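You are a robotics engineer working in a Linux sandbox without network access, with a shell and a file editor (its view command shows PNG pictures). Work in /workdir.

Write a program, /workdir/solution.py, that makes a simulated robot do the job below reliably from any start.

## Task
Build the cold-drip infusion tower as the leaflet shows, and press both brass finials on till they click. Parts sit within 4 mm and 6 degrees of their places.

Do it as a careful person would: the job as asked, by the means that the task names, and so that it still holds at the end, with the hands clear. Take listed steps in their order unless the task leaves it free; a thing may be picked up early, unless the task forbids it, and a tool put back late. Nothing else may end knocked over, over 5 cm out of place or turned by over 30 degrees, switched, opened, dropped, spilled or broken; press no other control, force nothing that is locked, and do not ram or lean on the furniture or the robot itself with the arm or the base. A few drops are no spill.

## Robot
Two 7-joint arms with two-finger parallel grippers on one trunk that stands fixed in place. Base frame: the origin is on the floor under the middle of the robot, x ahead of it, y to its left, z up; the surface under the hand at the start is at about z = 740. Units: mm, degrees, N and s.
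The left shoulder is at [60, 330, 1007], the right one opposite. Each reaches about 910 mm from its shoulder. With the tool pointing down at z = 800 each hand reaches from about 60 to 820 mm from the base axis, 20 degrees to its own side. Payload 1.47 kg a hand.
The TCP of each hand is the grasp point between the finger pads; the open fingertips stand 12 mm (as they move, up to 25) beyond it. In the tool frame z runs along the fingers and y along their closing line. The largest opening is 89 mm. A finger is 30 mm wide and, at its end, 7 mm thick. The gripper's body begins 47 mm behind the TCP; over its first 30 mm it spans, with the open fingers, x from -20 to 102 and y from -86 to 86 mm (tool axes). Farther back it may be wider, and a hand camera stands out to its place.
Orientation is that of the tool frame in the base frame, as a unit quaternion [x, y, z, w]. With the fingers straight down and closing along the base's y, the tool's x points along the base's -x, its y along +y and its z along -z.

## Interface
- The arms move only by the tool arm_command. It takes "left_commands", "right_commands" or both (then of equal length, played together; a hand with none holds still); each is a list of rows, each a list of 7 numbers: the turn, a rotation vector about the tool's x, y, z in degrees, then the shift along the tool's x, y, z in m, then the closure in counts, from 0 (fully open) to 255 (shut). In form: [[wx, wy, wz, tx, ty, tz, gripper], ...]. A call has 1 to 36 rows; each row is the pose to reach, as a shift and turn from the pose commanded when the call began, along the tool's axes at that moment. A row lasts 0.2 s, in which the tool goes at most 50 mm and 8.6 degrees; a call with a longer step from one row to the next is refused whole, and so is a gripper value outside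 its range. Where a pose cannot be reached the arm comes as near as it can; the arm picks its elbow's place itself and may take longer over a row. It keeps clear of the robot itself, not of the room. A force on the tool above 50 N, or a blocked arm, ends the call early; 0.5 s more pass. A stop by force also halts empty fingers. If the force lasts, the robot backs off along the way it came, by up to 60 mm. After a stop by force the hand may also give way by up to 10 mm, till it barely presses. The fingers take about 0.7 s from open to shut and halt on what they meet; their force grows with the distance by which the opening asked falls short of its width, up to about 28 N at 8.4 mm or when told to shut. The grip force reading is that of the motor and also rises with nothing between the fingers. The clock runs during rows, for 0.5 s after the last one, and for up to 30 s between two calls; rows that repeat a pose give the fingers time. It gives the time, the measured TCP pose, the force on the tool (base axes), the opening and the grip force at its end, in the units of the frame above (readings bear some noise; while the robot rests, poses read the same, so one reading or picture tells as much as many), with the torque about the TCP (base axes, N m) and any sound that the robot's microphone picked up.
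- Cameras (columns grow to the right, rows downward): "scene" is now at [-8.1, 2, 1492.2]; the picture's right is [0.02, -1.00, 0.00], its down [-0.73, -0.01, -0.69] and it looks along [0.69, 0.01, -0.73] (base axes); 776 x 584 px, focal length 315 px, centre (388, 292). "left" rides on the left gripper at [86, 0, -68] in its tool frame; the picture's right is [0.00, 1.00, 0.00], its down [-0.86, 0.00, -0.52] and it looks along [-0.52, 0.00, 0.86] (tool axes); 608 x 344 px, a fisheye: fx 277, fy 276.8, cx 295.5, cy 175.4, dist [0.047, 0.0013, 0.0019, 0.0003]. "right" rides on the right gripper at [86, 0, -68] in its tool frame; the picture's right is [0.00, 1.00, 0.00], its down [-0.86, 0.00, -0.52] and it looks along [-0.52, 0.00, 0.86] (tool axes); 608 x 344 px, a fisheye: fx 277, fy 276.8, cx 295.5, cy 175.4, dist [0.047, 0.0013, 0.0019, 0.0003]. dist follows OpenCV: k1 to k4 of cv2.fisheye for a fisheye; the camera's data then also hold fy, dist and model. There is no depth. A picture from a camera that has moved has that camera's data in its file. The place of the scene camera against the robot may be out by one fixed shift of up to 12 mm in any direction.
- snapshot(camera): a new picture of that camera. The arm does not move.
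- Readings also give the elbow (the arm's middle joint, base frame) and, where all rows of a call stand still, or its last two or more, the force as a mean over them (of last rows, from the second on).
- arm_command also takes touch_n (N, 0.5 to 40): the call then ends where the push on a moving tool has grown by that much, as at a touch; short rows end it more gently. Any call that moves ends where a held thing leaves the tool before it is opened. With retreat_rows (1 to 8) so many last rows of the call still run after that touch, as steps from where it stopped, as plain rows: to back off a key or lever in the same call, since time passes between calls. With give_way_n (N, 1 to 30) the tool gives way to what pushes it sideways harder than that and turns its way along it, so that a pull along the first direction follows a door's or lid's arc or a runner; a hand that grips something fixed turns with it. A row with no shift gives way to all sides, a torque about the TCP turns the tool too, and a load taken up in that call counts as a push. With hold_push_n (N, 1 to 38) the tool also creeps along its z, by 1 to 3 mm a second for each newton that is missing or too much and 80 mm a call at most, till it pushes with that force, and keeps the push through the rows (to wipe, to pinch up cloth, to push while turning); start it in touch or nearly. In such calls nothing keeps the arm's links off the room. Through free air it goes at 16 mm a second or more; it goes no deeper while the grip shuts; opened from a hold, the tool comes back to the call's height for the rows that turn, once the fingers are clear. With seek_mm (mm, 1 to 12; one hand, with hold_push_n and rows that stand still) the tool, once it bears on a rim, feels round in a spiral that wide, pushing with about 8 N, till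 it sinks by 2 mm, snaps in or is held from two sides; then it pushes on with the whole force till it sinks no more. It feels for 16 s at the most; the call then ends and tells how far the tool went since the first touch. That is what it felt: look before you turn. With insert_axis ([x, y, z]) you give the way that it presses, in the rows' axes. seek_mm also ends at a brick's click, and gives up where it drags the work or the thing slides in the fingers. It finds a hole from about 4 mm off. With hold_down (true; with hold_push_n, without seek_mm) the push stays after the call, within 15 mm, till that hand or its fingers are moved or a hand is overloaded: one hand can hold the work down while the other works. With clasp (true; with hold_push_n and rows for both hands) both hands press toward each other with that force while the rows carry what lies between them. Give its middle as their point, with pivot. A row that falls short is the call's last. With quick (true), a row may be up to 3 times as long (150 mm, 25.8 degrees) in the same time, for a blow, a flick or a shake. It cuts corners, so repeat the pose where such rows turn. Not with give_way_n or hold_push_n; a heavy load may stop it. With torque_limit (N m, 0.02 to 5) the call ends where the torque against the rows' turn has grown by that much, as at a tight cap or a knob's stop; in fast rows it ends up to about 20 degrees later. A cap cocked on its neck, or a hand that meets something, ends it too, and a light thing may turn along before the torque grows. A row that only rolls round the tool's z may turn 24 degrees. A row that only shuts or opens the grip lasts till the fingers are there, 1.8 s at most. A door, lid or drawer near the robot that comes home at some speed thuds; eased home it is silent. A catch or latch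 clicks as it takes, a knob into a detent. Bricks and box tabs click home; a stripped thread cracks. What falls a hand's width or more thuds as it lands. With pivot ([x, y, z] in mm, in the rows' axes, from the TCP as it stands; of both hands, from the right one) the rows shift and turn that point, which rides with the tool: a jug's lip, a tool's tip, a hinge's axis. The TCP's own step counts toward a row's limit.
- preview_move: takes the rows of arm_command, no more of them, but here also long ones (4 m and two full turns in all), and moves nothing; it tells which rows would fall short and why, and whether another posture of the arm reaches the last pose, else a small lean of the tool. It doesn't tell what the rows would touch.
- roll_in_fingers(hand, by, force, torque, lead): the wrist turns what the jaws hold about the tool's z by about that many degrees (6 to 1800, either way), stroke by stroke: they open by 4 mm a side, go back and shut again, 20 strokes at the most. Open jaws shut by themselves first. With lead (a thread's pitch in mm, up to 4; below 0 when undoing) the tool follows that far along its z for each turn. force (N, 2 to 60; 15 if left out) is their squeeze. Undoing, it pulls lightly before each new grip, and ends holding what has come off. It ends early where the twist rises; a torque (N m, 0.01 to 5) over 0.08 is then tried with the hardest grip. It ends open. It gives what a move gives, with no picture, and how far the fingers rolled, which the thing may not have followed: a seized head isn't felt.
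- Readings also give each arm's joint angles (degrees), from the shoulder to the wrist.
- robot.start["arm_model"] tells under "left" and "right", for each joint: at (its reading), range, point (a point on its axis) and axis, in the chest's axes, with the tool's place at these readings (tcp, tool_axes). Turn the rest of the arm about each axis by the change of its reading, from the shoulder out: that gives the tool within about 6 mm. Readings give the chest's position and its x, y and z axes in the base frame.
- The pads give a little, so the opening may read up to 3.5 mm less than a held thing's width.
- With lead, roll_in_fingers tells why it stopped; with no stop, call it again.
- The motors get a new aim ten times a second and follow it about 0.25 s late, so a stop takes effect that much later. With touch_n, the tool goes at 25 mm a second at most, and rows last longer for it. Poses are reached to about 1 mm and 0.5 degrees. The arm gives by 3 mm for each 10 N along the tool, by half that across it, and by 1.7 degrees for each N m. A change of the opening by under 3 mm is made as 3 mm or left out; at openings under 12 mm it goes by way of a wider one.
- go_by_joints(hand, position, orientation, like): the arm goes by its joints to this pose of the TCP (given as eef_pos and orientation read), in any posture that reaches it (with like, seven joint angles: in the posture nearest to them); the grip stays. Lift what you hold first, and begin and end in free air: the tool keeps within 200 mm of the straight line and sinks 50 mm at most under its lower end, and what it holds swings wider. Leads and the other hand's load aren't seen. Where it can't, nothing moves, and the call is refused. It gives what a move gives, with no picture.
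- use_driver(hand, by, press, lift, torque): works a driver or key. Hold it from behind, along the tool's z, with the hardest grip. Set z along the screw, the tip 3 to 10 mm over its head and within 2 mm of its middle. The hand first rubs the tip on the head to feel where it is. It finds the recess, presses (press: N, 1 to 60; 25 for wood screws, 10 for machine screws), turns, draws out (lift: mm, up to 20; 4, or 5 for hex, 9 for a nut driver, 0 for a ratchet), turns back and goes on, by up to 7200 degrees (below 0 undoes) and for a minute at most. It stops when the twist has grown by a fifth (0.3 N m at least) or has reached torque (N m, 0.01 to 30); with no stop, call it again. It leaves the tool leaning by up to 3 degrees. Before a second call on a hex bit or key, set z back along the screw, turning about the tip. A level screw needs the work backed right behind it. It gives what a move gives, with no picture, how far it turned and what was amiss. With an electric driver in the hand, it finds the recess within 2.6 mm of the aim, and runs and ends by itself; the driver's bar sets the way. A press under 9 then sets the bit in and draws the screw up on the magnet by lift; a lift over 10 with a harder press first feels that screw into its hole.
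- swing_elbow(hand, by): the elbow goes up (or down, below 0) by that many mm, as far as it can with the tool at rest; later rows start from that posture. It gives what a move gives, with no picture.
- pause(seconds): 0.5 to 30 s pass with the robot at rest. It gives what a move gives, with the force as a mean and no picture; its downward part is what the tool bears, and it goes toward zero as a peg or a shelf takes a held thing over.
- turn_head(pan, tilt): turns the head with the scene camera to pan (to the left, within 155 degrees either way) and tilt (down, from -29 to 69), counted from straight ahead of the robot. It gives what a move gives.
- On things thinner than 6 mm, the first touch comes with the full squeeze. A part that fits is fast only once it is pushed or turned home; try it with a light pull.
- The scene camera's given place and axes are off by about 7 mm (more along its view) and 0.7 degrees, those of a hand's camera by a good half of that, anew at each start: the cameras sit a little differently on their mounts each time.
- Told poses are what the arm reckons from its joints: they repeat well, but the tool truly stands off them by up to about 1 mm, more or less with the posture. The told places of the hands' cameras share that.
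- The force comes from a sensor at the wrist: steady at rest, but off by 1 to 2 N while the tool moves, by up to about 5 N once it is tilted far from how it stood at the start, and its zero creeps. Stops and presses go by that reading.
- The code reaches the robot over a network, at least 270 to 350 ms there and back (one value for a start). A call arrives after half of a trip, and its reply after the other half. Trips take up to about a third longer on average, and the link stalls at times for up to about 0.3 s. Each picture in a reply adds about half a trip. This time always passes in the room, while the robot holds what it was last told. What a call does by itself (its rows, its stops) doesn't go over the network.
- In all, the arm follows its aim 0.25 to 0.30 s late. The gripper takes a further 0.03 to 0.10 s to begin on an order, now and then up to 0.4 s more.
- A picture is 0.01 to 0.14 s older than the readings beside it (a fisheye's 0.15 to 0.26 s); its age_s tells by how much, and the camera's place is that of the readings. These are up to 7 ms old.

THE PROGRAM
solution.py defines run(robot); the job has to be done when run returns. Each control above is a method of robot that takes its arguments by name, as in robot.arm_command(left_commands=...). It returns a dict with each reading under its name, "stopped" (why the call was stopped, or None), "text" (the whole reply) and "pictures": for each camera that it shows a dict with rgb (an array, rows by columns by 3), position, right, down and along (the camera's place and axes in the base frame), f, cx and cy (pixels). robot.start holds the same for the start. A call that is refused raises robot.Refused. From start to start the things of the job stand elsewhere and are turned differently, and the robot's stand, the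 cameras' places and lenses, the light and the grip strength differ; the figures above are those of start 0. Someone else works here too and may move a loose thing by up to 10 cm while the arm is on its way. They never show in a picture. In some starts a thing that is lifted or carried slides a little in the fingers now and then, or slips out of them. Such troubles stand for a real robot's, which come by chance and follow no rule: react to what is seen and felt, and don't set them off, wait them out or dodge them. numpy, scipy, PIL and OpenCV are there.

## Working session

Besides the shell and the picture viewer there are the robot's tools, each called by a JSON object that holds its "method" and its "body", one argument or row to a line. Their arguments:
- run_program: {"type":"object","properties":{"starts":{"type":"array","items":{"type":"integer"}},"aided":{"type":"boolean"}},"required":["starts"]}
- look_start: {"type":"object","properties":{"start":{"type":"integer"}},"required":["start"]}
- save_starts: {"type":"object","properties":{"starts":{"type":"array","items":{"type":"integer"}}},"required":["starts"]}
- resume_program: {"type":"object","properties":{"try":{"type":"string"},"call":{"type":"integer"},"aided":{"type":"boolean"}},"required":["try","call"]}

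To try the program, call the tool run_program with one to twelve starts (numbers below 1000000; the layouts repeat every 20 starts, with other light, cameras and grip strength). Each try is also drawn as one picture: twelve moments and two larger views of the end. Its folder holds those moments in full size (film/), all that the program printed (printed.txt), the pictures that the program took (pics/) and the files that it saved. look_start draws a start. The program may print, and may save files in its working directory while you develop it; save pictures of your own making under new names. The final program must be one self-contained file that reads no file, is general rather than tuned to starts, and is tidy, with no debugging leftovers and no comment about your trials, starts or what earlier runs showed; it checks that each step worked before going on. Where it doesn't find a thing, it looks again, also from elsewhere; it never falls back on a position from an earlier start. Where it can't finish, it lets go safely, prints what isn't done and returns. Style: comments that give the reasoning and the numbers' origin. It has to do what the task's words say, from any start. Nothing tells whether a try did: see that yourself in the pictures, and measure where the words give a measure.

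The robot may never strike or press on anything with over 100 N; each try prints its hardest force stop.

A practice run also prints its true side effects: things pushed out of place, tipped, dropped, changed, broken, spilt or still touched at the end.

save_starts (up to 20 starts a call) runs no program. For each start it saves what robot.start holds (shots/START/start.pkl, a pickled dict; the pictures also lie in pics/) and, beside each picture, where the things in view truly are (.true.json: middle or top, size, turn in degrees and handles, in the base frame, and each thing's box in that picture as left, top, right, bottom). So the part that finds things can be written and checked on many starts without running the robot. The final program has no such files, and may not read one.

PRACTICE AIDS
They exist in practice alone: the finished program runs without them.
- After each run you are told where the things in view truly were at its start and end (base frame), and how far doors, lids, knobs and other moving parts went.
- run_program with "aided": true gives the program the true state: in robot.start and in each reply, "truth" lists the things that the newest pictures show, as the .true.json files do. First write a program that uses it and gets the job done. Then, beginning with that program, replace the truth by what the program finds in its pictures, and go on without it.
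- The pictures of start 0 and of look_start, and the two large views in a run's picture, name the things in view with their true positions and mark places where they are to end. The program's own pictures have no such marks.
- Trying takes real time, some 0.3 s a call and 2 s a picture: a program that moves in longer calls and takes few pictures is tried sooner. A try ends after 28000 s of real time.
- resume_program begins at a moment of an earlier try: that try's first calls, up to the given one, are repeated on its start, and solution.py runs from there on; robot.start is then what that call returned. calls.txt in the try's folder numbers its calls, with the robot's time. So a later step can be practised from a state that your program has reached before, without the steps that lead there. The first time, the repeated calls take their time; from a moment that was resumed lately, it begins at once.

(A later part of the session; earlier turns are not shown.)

{"method": "run_program", "body": {
  "starts": [60,61,62,63,65,66,70,72,73,76,77,78],
  "aided": true
}}

```text
start 60: the program ran to its end; ended at 962 s after 430 calls; force stops 0; side effects: none; picture: runs/023_start60/film.png
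truly, at the start (base frame, mm): tower base middle [564.0, -40.0, 753.0], turned -88.0 degrees; long post middle [679.0, 235.0, 832.0], turned -83.0 degrees; short post middle [690.0, 136.0, 801.0], turned -83.0 degrees; ring shelf middle [425.0, 235.0, 746.0], turned -80.0 degrees; long post middle [684.0, 186.0, 832.0], turned -83.0 degrees; short post middle [696.0, 86.0, 801.0], turned -83.0 degrees; ring shelf middle [568.0, 363.0, 746.0], turned -77.0 degrees; infusion chamber middle [685.0, -231.0, 808.0], turned -91.0 degrees; steel filter middle [581.0, -188.0, 783.0], turned -160.0 degrees; drip reservoir middle [706.0, -7.0, 784.0], turned -15.0 degrees; wooden lid middle [560.0, -276.0, 753.0], turned 81.0 degrees; catch flask middle [453.0, -246.0, 773.0], turned -146.0 degrees; brass finial middle [406.0, -27.0, 751.0], turned -162.0 degrees; brass finial middle [559.0, 135.0, 751.0], turned 170.0 degrees; post holder middle [687.0, 161.0, 753.0], turned -83.0 degrees
truly, at the end (base frame, mm): tower base middle [564.0, -40.0, 753.0], turned -88.0 degrees; long post middle [566.0, -104.0, 832.0], turned -112.0 degrees; short post middle [566.0, -104.0, 947.0], turned -51.0 degrees; ring shelf middle [564.0, -40.0, 894.0], turned -88.0 degrees; long post middle [562.0, 24.0, 832.0], turned -42.0 degrees; short post middle [562.0, 24.0, 947.0], turned -51.0 degrees; ring shelf middle [564.0, -40.0, 978.0], turned -88.0 degrees; infusion chamber middle [564.0, -40.0, 876.0], turned -74.0 degrees; steel filter middle [565.0, -39.0, 889.0], turned -42.0 degrees; drip reservoir middle [563.0, -40.0, 981.0], turned 35.0 degrees; wooden lid middle [564.0, -40.0, 1032.0], turned 98.0 degrees; catch flask middle [564.0, -41.0, 790.0], turned -146.0 degrees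; brass finial middle [562.0, 24.0, 1001.0], turned 63.0 degrees; brass finial middle [566.0, -104.0, 1001.0], turned 107.0 degrees; anise extract bottle middle [458.0, -550.0, 784.0], turned -96.0 degrees
Trouble: the right arm was stopped in row 6 (right hand): the held thing left the tool; the commanded pose is now the measured one.
Trouble: the ring shelf has slipped out of the fingers.
Trouble: the left arm was stopped in row 6 (left hand): the held thing left the tool; the commanded pose is now the measured one.
Trouble: the ring shelf has slipped out of the fingers.
Trouble: the fingers did not close on the drip reservoir.
Trouble: the wooden lid does not seem to sit in its place.
The tower is built.
calls 430 cpu 236

start 61: the program ran to its end; ended at 655 s after 284 calls; force stops 0; side effects: none; picture: runs/023_start61/film.png
truly, at the start (base frame, mm): tower base middle [577.0, -7.0, 753.0], turned -85.0 degrees; long post middle [678.0, 357.0, 832.0], turned -91.0 degrees; short post middle [676.0, 257.0, 801.0], turned -91.0 degrees; ring shelf middle [420.0, 287.0, 746.0], turned 93.0 degrees; long post middle [677.0, 307.0, 832.0], turned -91.0 degrees; short post middle [675.0, 207.0, 801.0], turned -91.0 degrees; ring shelf middle [559.0, 216.0, 746.0], turned -96.0 degrees; infusion chamber middle [653.0, -180.0, 808.0], turned -128.0 degrees; steel filter middle [374.0, 117.0, 783.0], turned -6.0 degrees; drip reservoir middle [778.0, -306.0, 785.0], turned -159.0 degrees; wooden lid middle [427.0, -2.0, 753.0], turned -67.0 degrees; catch flask middle [441.0, -285.0, 773.0], turned 145.0 degrees; brass finial middle [443.0, 110.0, 751.0], turned 0.0 degrees; brass finial middle [682.0, 36.0, 751.0], turned 19.0 degrees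; glassware holder middle [626.0, -215.0, 757.0], turned -128.0 degrees; post holder middle [677.0, 282.0, 753.0], turned -91.0 degrees
truly, at the end (base frame, mm): tower base middle [577.0, -7.0, 753.0], turned -85.0 degrees; long post middle [583.0, -70.0, 832.0], turned -131.0 degrees; short post middle [572.0, 57.0, 947.0], turned -41.0 degrees; ring shelf middle [577.0, -7.0, 978.0], turned 95.0 degrees; long post middle [572.0, 57.0, 832.0], turned -40.0 degrees; short post middle [583.0, -70.0, 947.0], turned -161.0 degrees; ring shelf middle [577.0, -7.0, 894.0], turned -85.0 degrees; infusion chamber middle [577.0, -7.0, 876.0], turned -109.0 degrees; steel filter middle [578.0, -7.0, 889.0], turned -17.0 degrees; drip reservoir middle [577.0, -7.0, 981.0], turned -125.0 degrees; wooden lid middle [578.0, -8.0, 1032.0], turned -136.0 degrees; catch flask middle [577.0, -7.0, 790.0], turned -179.0 degrees; brass finial middle [583.0, -70.0, 1001.0], turned 109.0 degrees; brass finial middle [572.0, 57.0, 1001.0], turned -26.0 degrees; anise extract bottle middle [458.0, -500.0, 784.0], turned -96.0 degrees
The tower is built.
calls 284 cpu 138

start 62: the program ran to its end; ended at 743 s after 315 calls; force stops 0; side effects: none; picture: runs/023_start62/film.png
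truly, at the start (base frame, mm): tower base middle [502.0, -28.0, 753.0], turned 99.0 degrees; long post middle [629.0, 336.0, 832.0], turned -98.0 degrees; short post middle [614.0, 237.0, 801.0], turned -98.0 degrees; ring shelf middle [359.0, 211.0, 746.0], turned -89.0 degrees; long post middle [621.0, 287.0, 832.0], turned -98.0 degrees; short post middle [607.0, 188.0, 801.0], turned -98.0 degrees; ring shelf middle [518.0, 181.0, 746.0], turned -90.0 degrees; infusion chamber middle [618.0, -240.0, 808.0], turned -90.0 degrees; steel filter middle [510.0, -259.0, 783.0], turned 5.0 degrees; drip reservoir middle [728.0, -337.0, 784.0], turned -14.0 degrees; wooden lid middle [478.0, -350.0, 753.0], turned 136.0 degrees; catch flask middle [430.0, -226.0, 773.0], turned 84.0 degrees; brass finial middle [375.0, -303.0, 751.0], turned 157.0 degrees; brass finial middle [390.0, 61.0, 751.0], turned -39.0 degrees; glassware holder middle [618.0, -285.0, 757.0], turned -90.0 degrees; anise extract bottle middle [408.0, -550.0, 784.0], turned -96.0 degrees
truly, at the end (base frame, mm): tower base middle [502.0, -28.0, 753.0], turned 99.0 degrees; long post middle [492.0, 35.0, 832.0], turned 165.0 degrees; short post middle [492.0, 35.0, 947.0], turned 166.0 degrees; ring shelf middle [503.0, -28.0, 894.0], turned 99.0 degrees; long post middle [512.0, -91.0, 832.0], turned -150.0 degrees; short post middle [513.0, -90.0, 947.0], turned -103.0 degrees; ring shelf middle [503.0, -28.0, 978.0], turned -81.0 degrees; infusion chamber middle [503.0, -28.0, 876.0], turned -65.0 degrees; steel filter middle [503.0, -28.0, 889.0], turned 43.0 degrees; drip reservoir middle [502.0, -28.0, 981.0], turned 43.0 degrees; wooden lid middle [503.0, -28.0, 1032.0], turned 175.0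 degrees; catch flask middle [503.0, -28.0, 790.0], turned 109.0 degrees; brass finial middle [492.0, 35.0, 1001.0], turned 55.0 degrees; brass finial middle [513.0, -90.0, 1001.0], turned 114.0 degrees; anise extract bottle middle [408.0, -550.0, 784.0], turned -96.0 degrees
Trouble: the drip reservoir is not where it was seen.
The tower is built.
calls 315 cpu 399

start 63: the program ran to its end; ended at 1344 s after 513 calls; force stops 0; side effects: none; picture: runs/023_start63/film.png
truly, at the start (base frame, mm): tower base middle [557.0, 48.0, 753.0], turned 179.0 degrees; long post middle [688.0, 309.0, 832.0], turned -98.0 degrees; short post middle [674.0, 210.0, 801.0], turned -98.0 degrees; ring shelf middle [429.0, 329.0, 746.0], turned -93.0 degrees; long post middle [681.0, 259.0, 832.0], turned -98.0 degrees; short post middle [666.0, 160.0, 801.0], turned -98.0 degrees; ring shelf middle [621.0, 447.0, 746.0], turned -55.0 degrees; infusion chamber middle [608.0, -133.0, 808.0], turned -86.0 degrees; steel filter middle [701.0, 66.0, 783.0], turned 77.0 degrees; drip reservoir middle [855.0, -89.0, 784.0], turned -127.0 degrees; wooden lid middle [417.0, -221.0, 753.0], turned 116.0 degrees; catch flask middle [482.0, -119.0, 773.0], turned 161.0 degrees; brass finial middle [401.0, 102.0, 751.0], turned -77.0 degrees; brass finial middle [395.0, -64.0, 751.0], turned -10.0 degrees; glassware holder middle [611.0, -177.0, 757.0], turned -86.0 degrees; post holder middle [677.0, 235.0, 753.0], turned -98.0 degrees
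truly, at the end (base frame, mm): tower base middle [557.0, 48.0, 753.0], turned 179.0 degrees; long post middle [621.0, 47.0, 832.0], turned 170.0 degrees; short post middle [621.0, 47.0, 947.0], turned 154.0 degrees; ring shelf middle [558.0, 48.0, 894.0], turned 179.0 degrees; long post middle [493.0, 49.0, 832.0], turned -116.0 degrees; short post middle [493.0, 49.0, 947.0], turned 152.0 degrees; ring shelf middle [558.0, 48.0, 978.0], turned -1.0 degrees; infusion chamber middle [557.0, 48.0, 876.0], turned -57.0 degrees; steel filter middle [556.0, 48.0, 889.0], turned 58.0 degrees; drip reservoir middle [561.0, 50.0, 994.0], turned -142.0 degrees; wooden lid middle [399.0, -299.0, 753.0], turned 168.0 degrees; catch flask middle [557.0, 48.0, 790.0], turned -171.0 degrees; brass finial middle [621.0, 47.0, 1001.0], turned -23.0 degrees; brass finial middle [493.0, 49.0, 1001.0], turned 131.0 degrees; anise extract bottle middle [458.0, -400.0, 784.0], turned -96.0 degrees; raspberry concentrate bottle middle [458.0, -490.0, 784.0], turned -83.0 degrees
Trouble: the catch flask has slipped out of the fingers.
Trouble: the drip reservoir does not show where it stood.
Trouble: something is in the way of the drip reservoir.
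Trouble: the drip reservoir is not where it was seen.
Trouble: no grasp brings the drip reservoir to its place.
Trouble: the drip reservoir is not where it was seen.
Not done: drip reservoir, wooden lid.
calls 513 cpu 2040

start 65: the program ran to its end; ended at 638 s after 283 calls; force stops 0; side effects: none; picture: runs/023_start65/film.png
truly, at the start (base frame, mm): tower base middle [484.0, -26.0, 753.0], turned -91.0 degrees; long post middle [554.0, 266.0, 832.0], turned -101.0 degrees; short post middle [536.0, 168.0, 801.0], turned -101.0 degrees; ring shelf middle [382.0, 268.0, 746.0], turned 116.0 degrees; long post middle [545.0, 217.0, 832.0], turned -101.0 degrees; short post middle [527.0, 119.0, 801.0], turned -101.0 degrees; ring shelf middle [334.0, 10.0, 746.0], turned 85.0 degrees; infusion chamber middle [554.0, -203.0, 808.0], turned -77.0 degrees; steel filter middle [347.0, -139.0, 783.0], turned -41.0 degrees; drip reservoir middle [342.0, -252.0, 784.0], turned -107.0 degrees; wooden lid middle [384.0, -371.0, 753.0], turned -11.0 degrees; catch flask middle [550.0, -435.0, 773.0], turned -158.0 degrees; brass finial middle [462.0, -191.0, 751.0], turned 124.0 degrees; brass finial middle [588.0, -102.0, 751.0], turned -28.0 degrees; post holder middle [540.0, 192.0, 753.0], turned -101.0 degrees; glassware holder middle [564.0, -246.0, 757.0], turned -77.0 degrees
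truly, at the end (base frame, mm): tower base middle [484.0, -26.0, 753.0], turned -91.0 degrees; long post middle [485.0, 38.0, 832.0], turned 168.0 degrees; short post middle [483.0, -89.0, 947.0], turned -132.0 degrees; ring shelf middle [484.0, -26.0, 978.0], turned 89.0 degrees; long post middle [483.0, -90.0, 833.0], turned -131.0 degrees; short post middle [485.0, 38.0, 947.0], turned -101.0 degrees; ring shelf middle [484.0, -26.0, 894.0], turned 89.0 degrees; infusion chamber middle [484.0, -26.0, 876.0], turned -63.0 degrees; steel filter middle [483.0, -27.0, 889.0], turned -27.0 degrees; drip reservoir middle [484.0, -26.0, 981.0], turned -78.0 degrees; wooden lid middle [484.0, -26.0, 1032.0], turned 49.0 degrees; catch flask middle [485.0, -26.0, 790.0], turned -98.0 degrees; brass finial middle [485.0, 38.0, 1001.0], turned 61.0 degrees; brass finial middle [483.0, -89.0, 1001.0], turned -155.0 degrees; anise extract bottle middle [358.0, -550.0, 784.0], turned -96.0 degrees; peach concentrate bottle middle [448.0, -550.0, 784.0], turned -87.0 degrees
The tower is built.
calls 283 cpu 120

start 66: the program ran to its end; ended at 599 s after 273 calls; force stops 0; side effects: none; picture: runs/023_start66/film.png
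truly, at the start (base frame, mm): tower base middle [594.0, 10.0, 753.0], turned -92.0 degrees; long post middle [748.0, 384.0, 832.0], turned -90.0 degrees; short post middle [748.0, 284.0, 801.0], turned -90.0 degrees; ring shelf middle [483.0, 368.0, 746.0], turned 117.0 degrees; long post middle [748.0, 334.0, 832.0], turned -90.0 degrees; short post middle [748.0, 234.0, 801.0], turned -90.0 degrees; ring shelf middle [660.0, 276.0, 746.0], turned 89.0 degrees; infusion chamber middle [695.0, -197.0, 808.0], turned -80.0 degrees; steel filter middle [538.0, 185.0, 783.0], turned -160.0 degrees; drip reservoir middle [769.0, 76.0, 784.0], turned -50.0 degrees; wooden lid middle [485.0, -307.0, 753.0], turned 42.0 degrees; catch flask middle [507.0, -182.0, 773.0], turned 178.0 degrees; brass finial middle [461.0, -99.0, 751.0], turned 97.0 degrees; brass finial middle [608.0, -134.0, 751.0], turned 46.0 degrees; post holder middle [748.0, 309.0, 753.0], turned -90.0 degrees
truly, at the end (base frame, mm): tower base middle [594.0, 10.0, 753.0], turned -92.0 degrees; long post middle [596.0, 74.0, 832.0], turned -62.0 degrees; short post middle [596.0, 74.0, 947.0], turned -47.0 degrees; ring shelf middle [594.0, 10.0, 894.0], turned 88.0 degrees; long post middle [592.0, -54.0, 832.0], turned -137.0 degrees; short post middle [592.0, -54.0, 947.0], turned -167.0 degrees; ring shelf middle [594.0, 10.0, 978.0], turned -92.0 degrees; infusion chamber middle [595.0, 11.0, 876.0], turned -67.0 degrees; steel filter middle [595.0, 10.0, 889.0], turned 169.0 degrees; drip reservoir middle [593.0, 10.0, 981.0], turned -21.0 degrees; wooden lid middle [593.0, 11.0, 1032.0], turned -6.0 degrees; catch flask middle [595.0, 10.0, 790.0], turned -155.0 degrees; brass finial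 middle [592.0, -54.0, 1001.0], turned 134.0 degrees; brass finial middle [596.0, 74.0, 1001.0], turned 75.0 degrees; anise extract bottle middle [508.0, -500.0, 784.0], turned -96.0 degrees
The tower is built.
calls 273 cpu 93

start 70: the program ran to its end; ended at 746 s after 336 calls; force stops 0; side effects: none; picture: runs/023_start70/film.png
truly, at the start (base frame, mm): tower base middle [439.0, 17.0, 753.0], turned -85.0 degrees; long post middle [552.0, 360.0, 832.0], turned -85.0 degrees; short post middle [561.0, 261.0, 801.0], turned -85.0 degrees; ring shelf middle [267.0, 330.0, 746.0], turned 115.0 degrees; long post middle [556.0, 310.0, 832.0], turned -85.0 degrees; short post middle [565.0, 211.0, 801.0], turned -85.0 degrees; ring shelf middle [434.0, 430.0, 746.0], turned -111.0 degrees; infusion chamber middle [518.0, -140.0, 808.0], turned -90.0 degrees; steel filter middle [543.0, -347.0, 783.0], turned -101.0 degrees; drip reservoir middle [668.0, -264.0, 785.0], turned 16.0 degrees; wooden lid middle [337.0, -214.0, 753.0], turned -93.0 degrees; catch flask middle [299.0, 65.0, 773.0], turned 85.0 degrees; brass finial middle [473.0, 200.0, 751.0], turned -22.0 degrees; brass finial middle [552.0, -2.0, 751.0], turned -87.0 degrees; glassware holder middle [518.0, -185.0, 757.0], turned -90.0 degrees; post holder middle [558.0, 285.0, 753.0], turned -85.0 degrees
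truly, at the end (base frame, mm): tower base middle [439.0, 17.0, 753.0], turned -85.0 degrees; long post middle [445.0, -47.0, 832.0], turned -125.0 degrees; short post middle [445.0, -47.0, 947.0], turned -110.0 degrees; ring shelf middle [439.0, 16.0, 978.0], turned 95.0 degrees; long post middle [434.0, 80.0, 832.0], turned -64.0 degrees; short post middle [434.0, 80.0, 947.0], turned -64.0 degrees; ring shelf middle [439.0, 16.0, 894.0], turned 95.0 degrees; infusion chamber middle [439.0, 16.0, 876.0], turned -84.0 degrees; steel filter middle [440.0, 17.0, 889.0], turned -51.0 degrees; drip reservoir middle [668.0, -264.0, 785.0], turned 16.0 degrees; wooden lid middle [337.0, -214.0, 753.0], turned -93.0 degrees; catch flask middle [439.0, 17.0, 790.0], turned 30.0 degrees; brass finial middle [422.0, 243.0, 751.0], turned 69.0 degrees; brass finial middle [434.0, 80.0, 1001.0], turned -37.0 degrees; peach concentrate bottle middle [398.0, -450.0, 784.0], turned -87.0 degrees; concentrates sign middle [497.0, -495.0, 766.0], turned -90.0 degrees
Trouble: the right arm has no clear way.
Trouble: the left arm has no clear way.
Traceback (most recent call last):
  File "solution.py", line 1800, in run
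    _run(log)
    ~~~~^^^^^
  File "solution.py", line 1729, in run
    builder.build()
    ~~~~~~~~~~~~~^^
  File "solution.py", line 1701, in build
    self.survey()
    ~~~~~~~~~~~^^
  File "solution.py", line 1429, in survey
    self.scene.update(sweeps)
    ~~~~~~~~~~~~~~~~~^^^^^^^^
  File "solution.py", line 1283, in update
    self.clutter = find_clutter(pairs, views, self.things())
                   ~~~~~~~~~~~~^^^^^^^^^^^^^^^^^^^^^^^^^^^^^
  File "solution.py", line 872, in find_clutter
    visible = view.sees(points, [])
  File "solution.py", line 541, in sees
    seen = self.sample(self.clear, self.project(points)[None])[0] > 0
           ~~~~~~~~~~~^^^^^^^^^^^^^^^^^^^^^^^^^^^^^^^^^^^^^^^^
  File "solution.py", line 537, in sample
    return cv2.remap(image, pixels.astype(np.float32), None, cv2.INTER_LINEAR)
           ~~~~~~~~~^^^^^^^^^^^^^^^^^^^^^^^^^^^^^^^^^^^^^^^^^^^^^^^^^^^^^^^^^^
cv2.error: OpenCV(4.12.0) /io/opencv/modules/imgproc/src/imgwarp.cpp:1713: error: (-215:Assertion failed) dst.cols < SHRT_MAX && dst.rows < SHRT_MAX && src.cols < SHRT_MAX && src.rows < SHRT_MAX in function 'remap'


calls 336 cpu 166

start 72: the program ran to its end; ended at 826 s after 359 calls; force stops 0; side effects: none; picture: runs/023_start72/film.png
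truly, at the start (base frame, mm): tower base middle [403.0, -29.0, 753.0], turned -88.0 degrees; long post middle [534.0, 321.0, 832.0], turned -101.0 degrees; short post middle [514.0, 223.0, 801.0], turned -101.0 degrees; ring shelf middle [290.0, 192.0, 746.0], turned -101.0 degrees; long post middle [524.0, 272.0, 832.0], turned -101.0 degrees; short post middle [505.0, 174.0, 801.0], turned -101.0 degrees; ring shelf middle [413.0, 187.0, 746.0], turned -90.0 degrees; infusion chamber middle [481.0, -249.0, 808.0], turned -84.0 degrees; steel filter middle [273.0, -157.0, 783.0], turned 11.0 degrees; drip reservoir middle [277.0, -384.0, 785.0], turned 107.0 degrees; wooden lid middle [297.0, -251.0, 753.0], turned -109.0 degrees; catch flask middle [261.0, 40.0, 773.0], turned -137.0 degrees; brass finial middle [360.0, -170.0, 751.0], turned 143.0 degrees; brass finial middle [506.0, -30.0, 751.0], turned -143.0 degrees; post holder middle [519.0, 248.0, 753.0], turned -101.0 degrees; glassware holder middle [486.0, -293.0, 757.0], turned -84.0 degrees
truly, at the end (base frame, mm): tower base middle [403.0, -29.0, 753.0], turned -88.0 degrees; long post middle [401.0, 35.0, 832.0], turned 156.0 degrees; short post middle [406.0, -92.0, 947.0], turned -140.0 degrees; ring shelf middle [403.0, -29.0, 978.0], turned -88.0 degrees; long post middle [406.0, -93.0, 832.0], turned -144.0 degrees; short post middle [401.0, 34.0, 947.0], turned -114.0 degrees; ring shelf middle [403.0, -29.0, 894.0], turned -88.0 degrees; infusion chamber middle [403.0, -29.0, 876.0], turned -67.0 degrees; steel filter middle [403.0, -29.0, 889.0], turned 43.0 degrees; drip reservoir middle [403.0, -29.0, 981.0], turned -161.0 degrees; wooden lid middle [402.0, -29.0, 1032.0], turned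 -88.0 degrees; catch flask middle [404.0, -29.0, 790.0], turned -173.0 degrees; brass finial middle [401.0, 34.0, 1001.0], turned -58.0 degrees; brass finial middle [406.0, -92.0, 1001.0], turned -133.0 degrees; glassware holder middle [486.0, -294.0, 757.0], turned -84.0 degrees; anise extract bottle middle [308.0, -550.0, 784.0], turned -96.0 degrees
Trouble: the right arm was stopped in row 6 (right hand): the held thing left the tool; the commanded pose is now the measured one.
Trouble: the ring shelf has slipped out of the fingers.
The tower is built.
calls 359 cpu 177

start 73: the program ran to its end; ended at 658 s after 294 calls; force stops 0; side effects: none; picture: runs/023_start73/film.png
truly, at the start (base frame, mm): tower base middle [618.0, 10.0, 753.0], turned -90.0 degrees; long post middle [748.0, 381.0, 832.0], turned -83.0 degrees; short post middle [760.0, 282.0, 801.0], turned -83.0 degrees; ring shelf middle [474.0, 225.0, 746.0], turned -112.0 degrees; long post middle [754.0, 332.0, 832.0], turned -83.0 degrees; short post middle [766.0, 232.0, 801.0], turned -83.0 degrees; ring shelf middle [625.0, 260.0, 746.0], turned 70.0 degrees; infusion chamber middle [728.0, -221.0, 808.0], turned -78.0 degrees; steel filter middle [581.0, -140.0, 783.0], turned -84.0 degrees; drip reservoir middle [760.0, 14.0, 784.0], turned 63.0 degrees; wooden lid middle [485.0, -347.0, 753.0], turned 155.0 degrees; catch flask middle [477.0, -240.0, 773.0], turned 53.0 degrees; brass finial middle [513.0, -106.0, 751.0], turned -130.0 degrees; brass finial middle [713.0, -102.0, 751.0], turned 59.0 degrees; post holder middle [757.0, 307.0, 753.0], turned -83.0 degrees; glassware holder middle [737.0, -265.0, 757.0], turned -78.0 degrees
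truly, at the end (base frame, mm): tower base middle [618.0, 10.0, 753.0], turned -90.0 degrees; long post middle [618.0, -54.0, 832.0], turned -177.0 degrees; short post middle [618.0, -54.0, 947.0], turned -53.0 degrees; ring shelf middle [618.0, 10.0, 894.0], turned -90.0 degrees; long post middle [618.0, 74.0, 832.0], turned -52.0 degrees; short post middle [618.0, 75.0, 947.0], turned -52.0 degrees; ring shelf middle [618.0, 10.0, 978.0], turned 90.0 degrees; infusion chamber middle [618.0, 10.0, 876.0], turned -63.0 degrees; steel filter middle [619.0, 11.0, 889.0], turned -57.0 degrees; drip reservoir middle [618.0, 11.0, 981.0], turned 89.0 degrees; wooden lid middle [619.0, 11.0, 1032.0], turned -101.0 degrees; catch flask middle [617.0, 10.0, 790.0], turned 68.0 degrees; brass finial middle [618.0, -54.0, 1001.0], turned 180.0 degrees; brass finial middle [618.0, 75.0, 1001.0], turned 77.0 degrees; anise extract bottle middle [508.0, -500.0, 784.0], turned -96.0 degrees
The tower is built.
calls 294 cpu 119

start 76: the program ran to its end; ended at 1210 s after 445 calls; force stops 0; side effects: tw short0 on the floor; tw finial0 is still touched; tw finial1 is still touched; picture: runs/023_start76/film.png
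truly, at the start (base frame, mm): tower base middle [373.0, -41.0, 753.0], turned 178.0 degrees; long post middle [598.0, 257.0, 832.0], turned -95.0 degrees; short post middle [590.0, 158.0, 801.0], turned -95.0 degrees; ring shelf middle [317.0, 209.0, 746.0], turned -44.0 degrees; long post middle [594.0, 208.0, 832.0], turned -95.0 degrees; short post middle [585.0, 108.0, 801.0], turned -95.0 degrees; ring shelf middle [475.0, 343.0, 746.0], turned -82.0 degrees; infusion chamber middle [583.0, -278.0, 808.0], turned -95.0 degrees; steel filter middle [568.0, -6.0, 783.0], turned 100.0 degrees; drip reservoir middle [560.0, -97.0, 784.0], turned 3.0 degrees; wooden lid middle [428.0, -370.0, 753.0], turned -52.0 degrees; catch flask middle [369.0, -257.0, 773.0], turned 147.0 degrees; brass finial middle [406.0, 62.0, 751.0], turned 11.0 degrees; brass finial middle [640.0, -120.0, 751.0], turned -57.0 degrees; post holder middle [592.0, 183.0, 753.0], turned -95.0 degrees
truly, at the end (base frame, mm): tower base middle [364.0, -18.0, 753.0], turned 164.0 degrees; long post middle [302.0, 0.0, 833.0], turned -152.0 degrees; ring shelf middle [357.0, -41.0, 967.0], turned -176.0 degrees; long post middle [425.0, -35.0, 833.0], turned -79.0 degrees; short post middle [422.0, -36.0, 948.0], turned -135.0 degrees; ring shelf middle [363.0, -17.0, 894.0], turned 164.0 degrees; infusion chamber middle [363.0, -17.0, 876.0], turned -59.0 degrees; steel filter middle [364.0, -17.0, 889.0], turned 53.0 degrees; drip reservoir middle [560.0, -97.0, 784.0], turned 3.0 degrees; wooden lid middle [428.0, -370.0, 753.0], turned -52.0 degrees; catch flask middle [364.0, -18.0, 790.0], turned 174.0 degrees; brass finial middle [51.0, -237.0, 751.0], turned 124.0 degrees;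 anise extract bottle middle [358.0, -550.0, 784.0], turned -96.0 degrees; peach concentrate bottle middle [448.0, -550.0, 784.0], turned -87.0 degrees
Trouble: no grasp brings the finial to its place.
Trouble: no grasp brings the finial to its place.
Trouble: the ring shelf does not show where it stood.
Trouble: no grasp brings the short post to its place.
Trouble: no grasp brings the short post to its place.
Trouble: the short post is not where it was seen.
Not done: short post, short post, ring shelf, finial, finial, drip reservoir, wooden lid.
calls 445 cpu 1292

start 77: the program ran to its end; ended at 1094 s after 439 calls; force stops 0; side effects: none; picture: runs/023_start77/film.png
truly, at the start (base frame, mm): tower base middle [688.0, -56.0, 753.0], turned -56.0 degrees; long post middle [760.0, 251.0, 832.0], turned -96.0 degrees; short post middle [750.0, 151.0, 801.0], turned -96.0 degrees; ring shelf middle [445.0, 207.0, 746.0], turned -90.0 degrees; long post middle [755.0, 201.0, 832.0], turned -96.0 degrees; short post middle [745.0, 102.0, 801.0], turned -96.0 degrees; ring shelf middle [607.0, 168.0, 746.0], turned 42.0 degrees; infusion chamber middle [735.0, -277.0, 808.0], turned -83.0 degrees; steel filter middle [458.0, 32.0, 783.0], turned -51.0 degrees; drip reservoir middle [517.0, -68.0, 785.0], turned -115.0 degrees; wooden lid middle [558.0, -431.0, 753.0], turned -72.0 degrees; catch flask middle [527.0, -311.0, 773.0], turned -135.0 degrees; brass finial middle [445.0, 95.0, 751.0], turned -38.0 degrees; brass finial middle [456.0, -309.0, 751.0], turned 176.0 degrees; post holder middle [752.0, 176.0, 753.0], turned -96.0 degrees; glassware holder middle [741.0, -322.0, 757.0], turned -83.0 degrees
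truly, at the end (base frame, mm): tower base middle [688.0, -56.0, 753.0], turned -56.0 degrees; long post middle [656.0, -2.0, 833.0], turned -78.0 degrees; short post middle [660.0, 1.0, 948.0], turned -47.0 degrees; ring shelf middle [698.0, -51.0, 978.0], turned -56.0 degrees; long post middle [727.0, -108.0, 833.0], turned -92.0 degrees; short post middle [731.0, -105.0, 948.0], turned -137.0 degrees; ring shelf middle [694.0, -53.0, 894.0], turned 124.0 degrees; infusion chamber middle [693.0, -53.0, 876.0], turned -82.0 degrees; steel filter middle [694.0, -53.0, 889.0], turned -78.0 degrees; drip reservoir middle [515.0, -67.0, 785.0], turned -26.0 degrees; wooden lid middle [558.0, -431.0, 753.0], turned -72.0 degrees; catch flask middle [689.0, -56.0, 790.0], turned -99.0 degrees; brass finial middle [733.0, -103.0, 1001.0], turned 108.0 degrees; brass finial middle [663.0, 3.0, 1001.0], turned 53.0 degrees
Trouble: no grasp brings the finial to its place.
Trouble: the ring shelf does not show where it stood.
Trouble: no grasp brings the ring shelf to its place.
Trouble: the short post is not where it was seen.
Trouble: the short post is not where it was seen.
Trouble: the short post is not where it was seen.
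Not done: short post, short post, ring shelf, finial, finial, drip reservoir, wooden lid.
calls 439 cpu 723

start 78: the program ran to its end; ended at 1314 s after 497 calls; force stops 0; side effects: none; picture: runs/023_start78/film.png
truly, at the start (base frame, mm): tower base middle [562.0, -112.0, 753.0], turned 175.0 degrees; long post middle [707.0, 305.0, 832.0], turned -90.0 degrees; short post middle [708.0, 205.0, 801.0], turned -90.0 degrees; ring shelf middle [476.0, 113.0, 746.0], turned -30.0 degrees; long post middle [707.0, 255.0, 832.0], turned -90.0 degrees; short post middle [708.0, 155.0, 801.0], turned -90.0 degrees; ring shelf middle [600.0, 320.0, 746.0], turned 77.0 degrees; infusion chamber middle [685.0, -238.0, 808.0], turned -92.0 degrees; steel filter middle [708.0, 49.0, 783.0], turned -75.0 degrees; drip reservoir middle [615.0, -412.0, 784.0], turned 170.0 degrees; wooden lid middle [566.0, -263.0, 753.0], turned 119.0 degrees; catch flask middle [440.0, -425.0, 773.0], turned -13.0 degrees; brass finial middle [478.0, -236.0, 751.0], turned -33.0 degrees; brass finial middle [703.0, -146.0, 751.0], turned 55.0 degrees; post holder middle [708.0, 230.0, 753.0], turned -90.0 degrees; anise extract bottle middle [458.0, -550.0, 784.0], turned -96.0 degrees
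truly, at the end (base frame, mm): tower base middle [562.0, -112.0, 753.0], turned 175.0 degrees; long post middle [626.0, -118.0, 832.0], turned -139.0 degrees; short post middle [499.0, -107.0, 948.0], turned -65.0 degrees; ring shelf middle [563.0, -112.0, 894.0], turned -5.0 degrees; long post middle [499.0, -107.0, 833.0], turned -65.0 degrees; short post middle [626.0, -118.0, 947.0], turned -154.0 degrees; ring shelf middle [563.0, -112.0, 978.0], turned -5.0 degrees; infusion chamber middle [563.0, -112.0, 876.0], turned -80.0 degrees; steel filter middle [563.0, -112.0, 889.0], turned -95.0 degrees; drip reservoir middle [562.0, -112.0, 982.0], turned -166.0 degrees; wooden lid middle [563.0, -112.0, 1033.0], turned 129.0 degrees; catch flask middle [562.0, -111.0, 790.0], turned 11.0 degrees; brass finial middle [626.0, -118.0, 1001.0], turned -170.0 degrees; brass finial middle [499.0, -107.0, 1001.0], turned 27.0 degrees; anise extract bottle middle [458.0, -550.0, 784.0], turned -96.0 degrees
Trouble: no grasp brings the drip reservoir to its place.
Trouble: the drip reservoir is not where it was seen.
Trouble: the drip reservoir is not where it was seen.
Trouble: the drip reservoir is not where it was seen.
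Trouble: no grasp brings the drip reservoir to its place.
The tower is built.
calls 497 cpu 1339
```

```bash
cd /workdir && wc -l src/*.py && ls runs | tail -30
```

```text
   83 src/a_base.py
  179 src/b_arm.py
  222 src/c_shapes.py
  162 src/d_view.py
  246 src/e_find.py
  181 src/f_plan.py
  211 src/g_scene.py
  446 src/h_job.py
   76 src/z_dev.py
 1806 total
020_start43
020_start44
020_start45
020_start46
020_start47
020_start48
020_start49
021_start49
022_start50
022_start51
022_start52
022_start53
022_start54
022_start55
022_start56
022_start57
022_start58
022_start59
023_start60
023_start61
023_start62
023_start63
023_start65
023_start66
023_start70
023_start72
023_start73
023_start76
023_start77
023_start78
```

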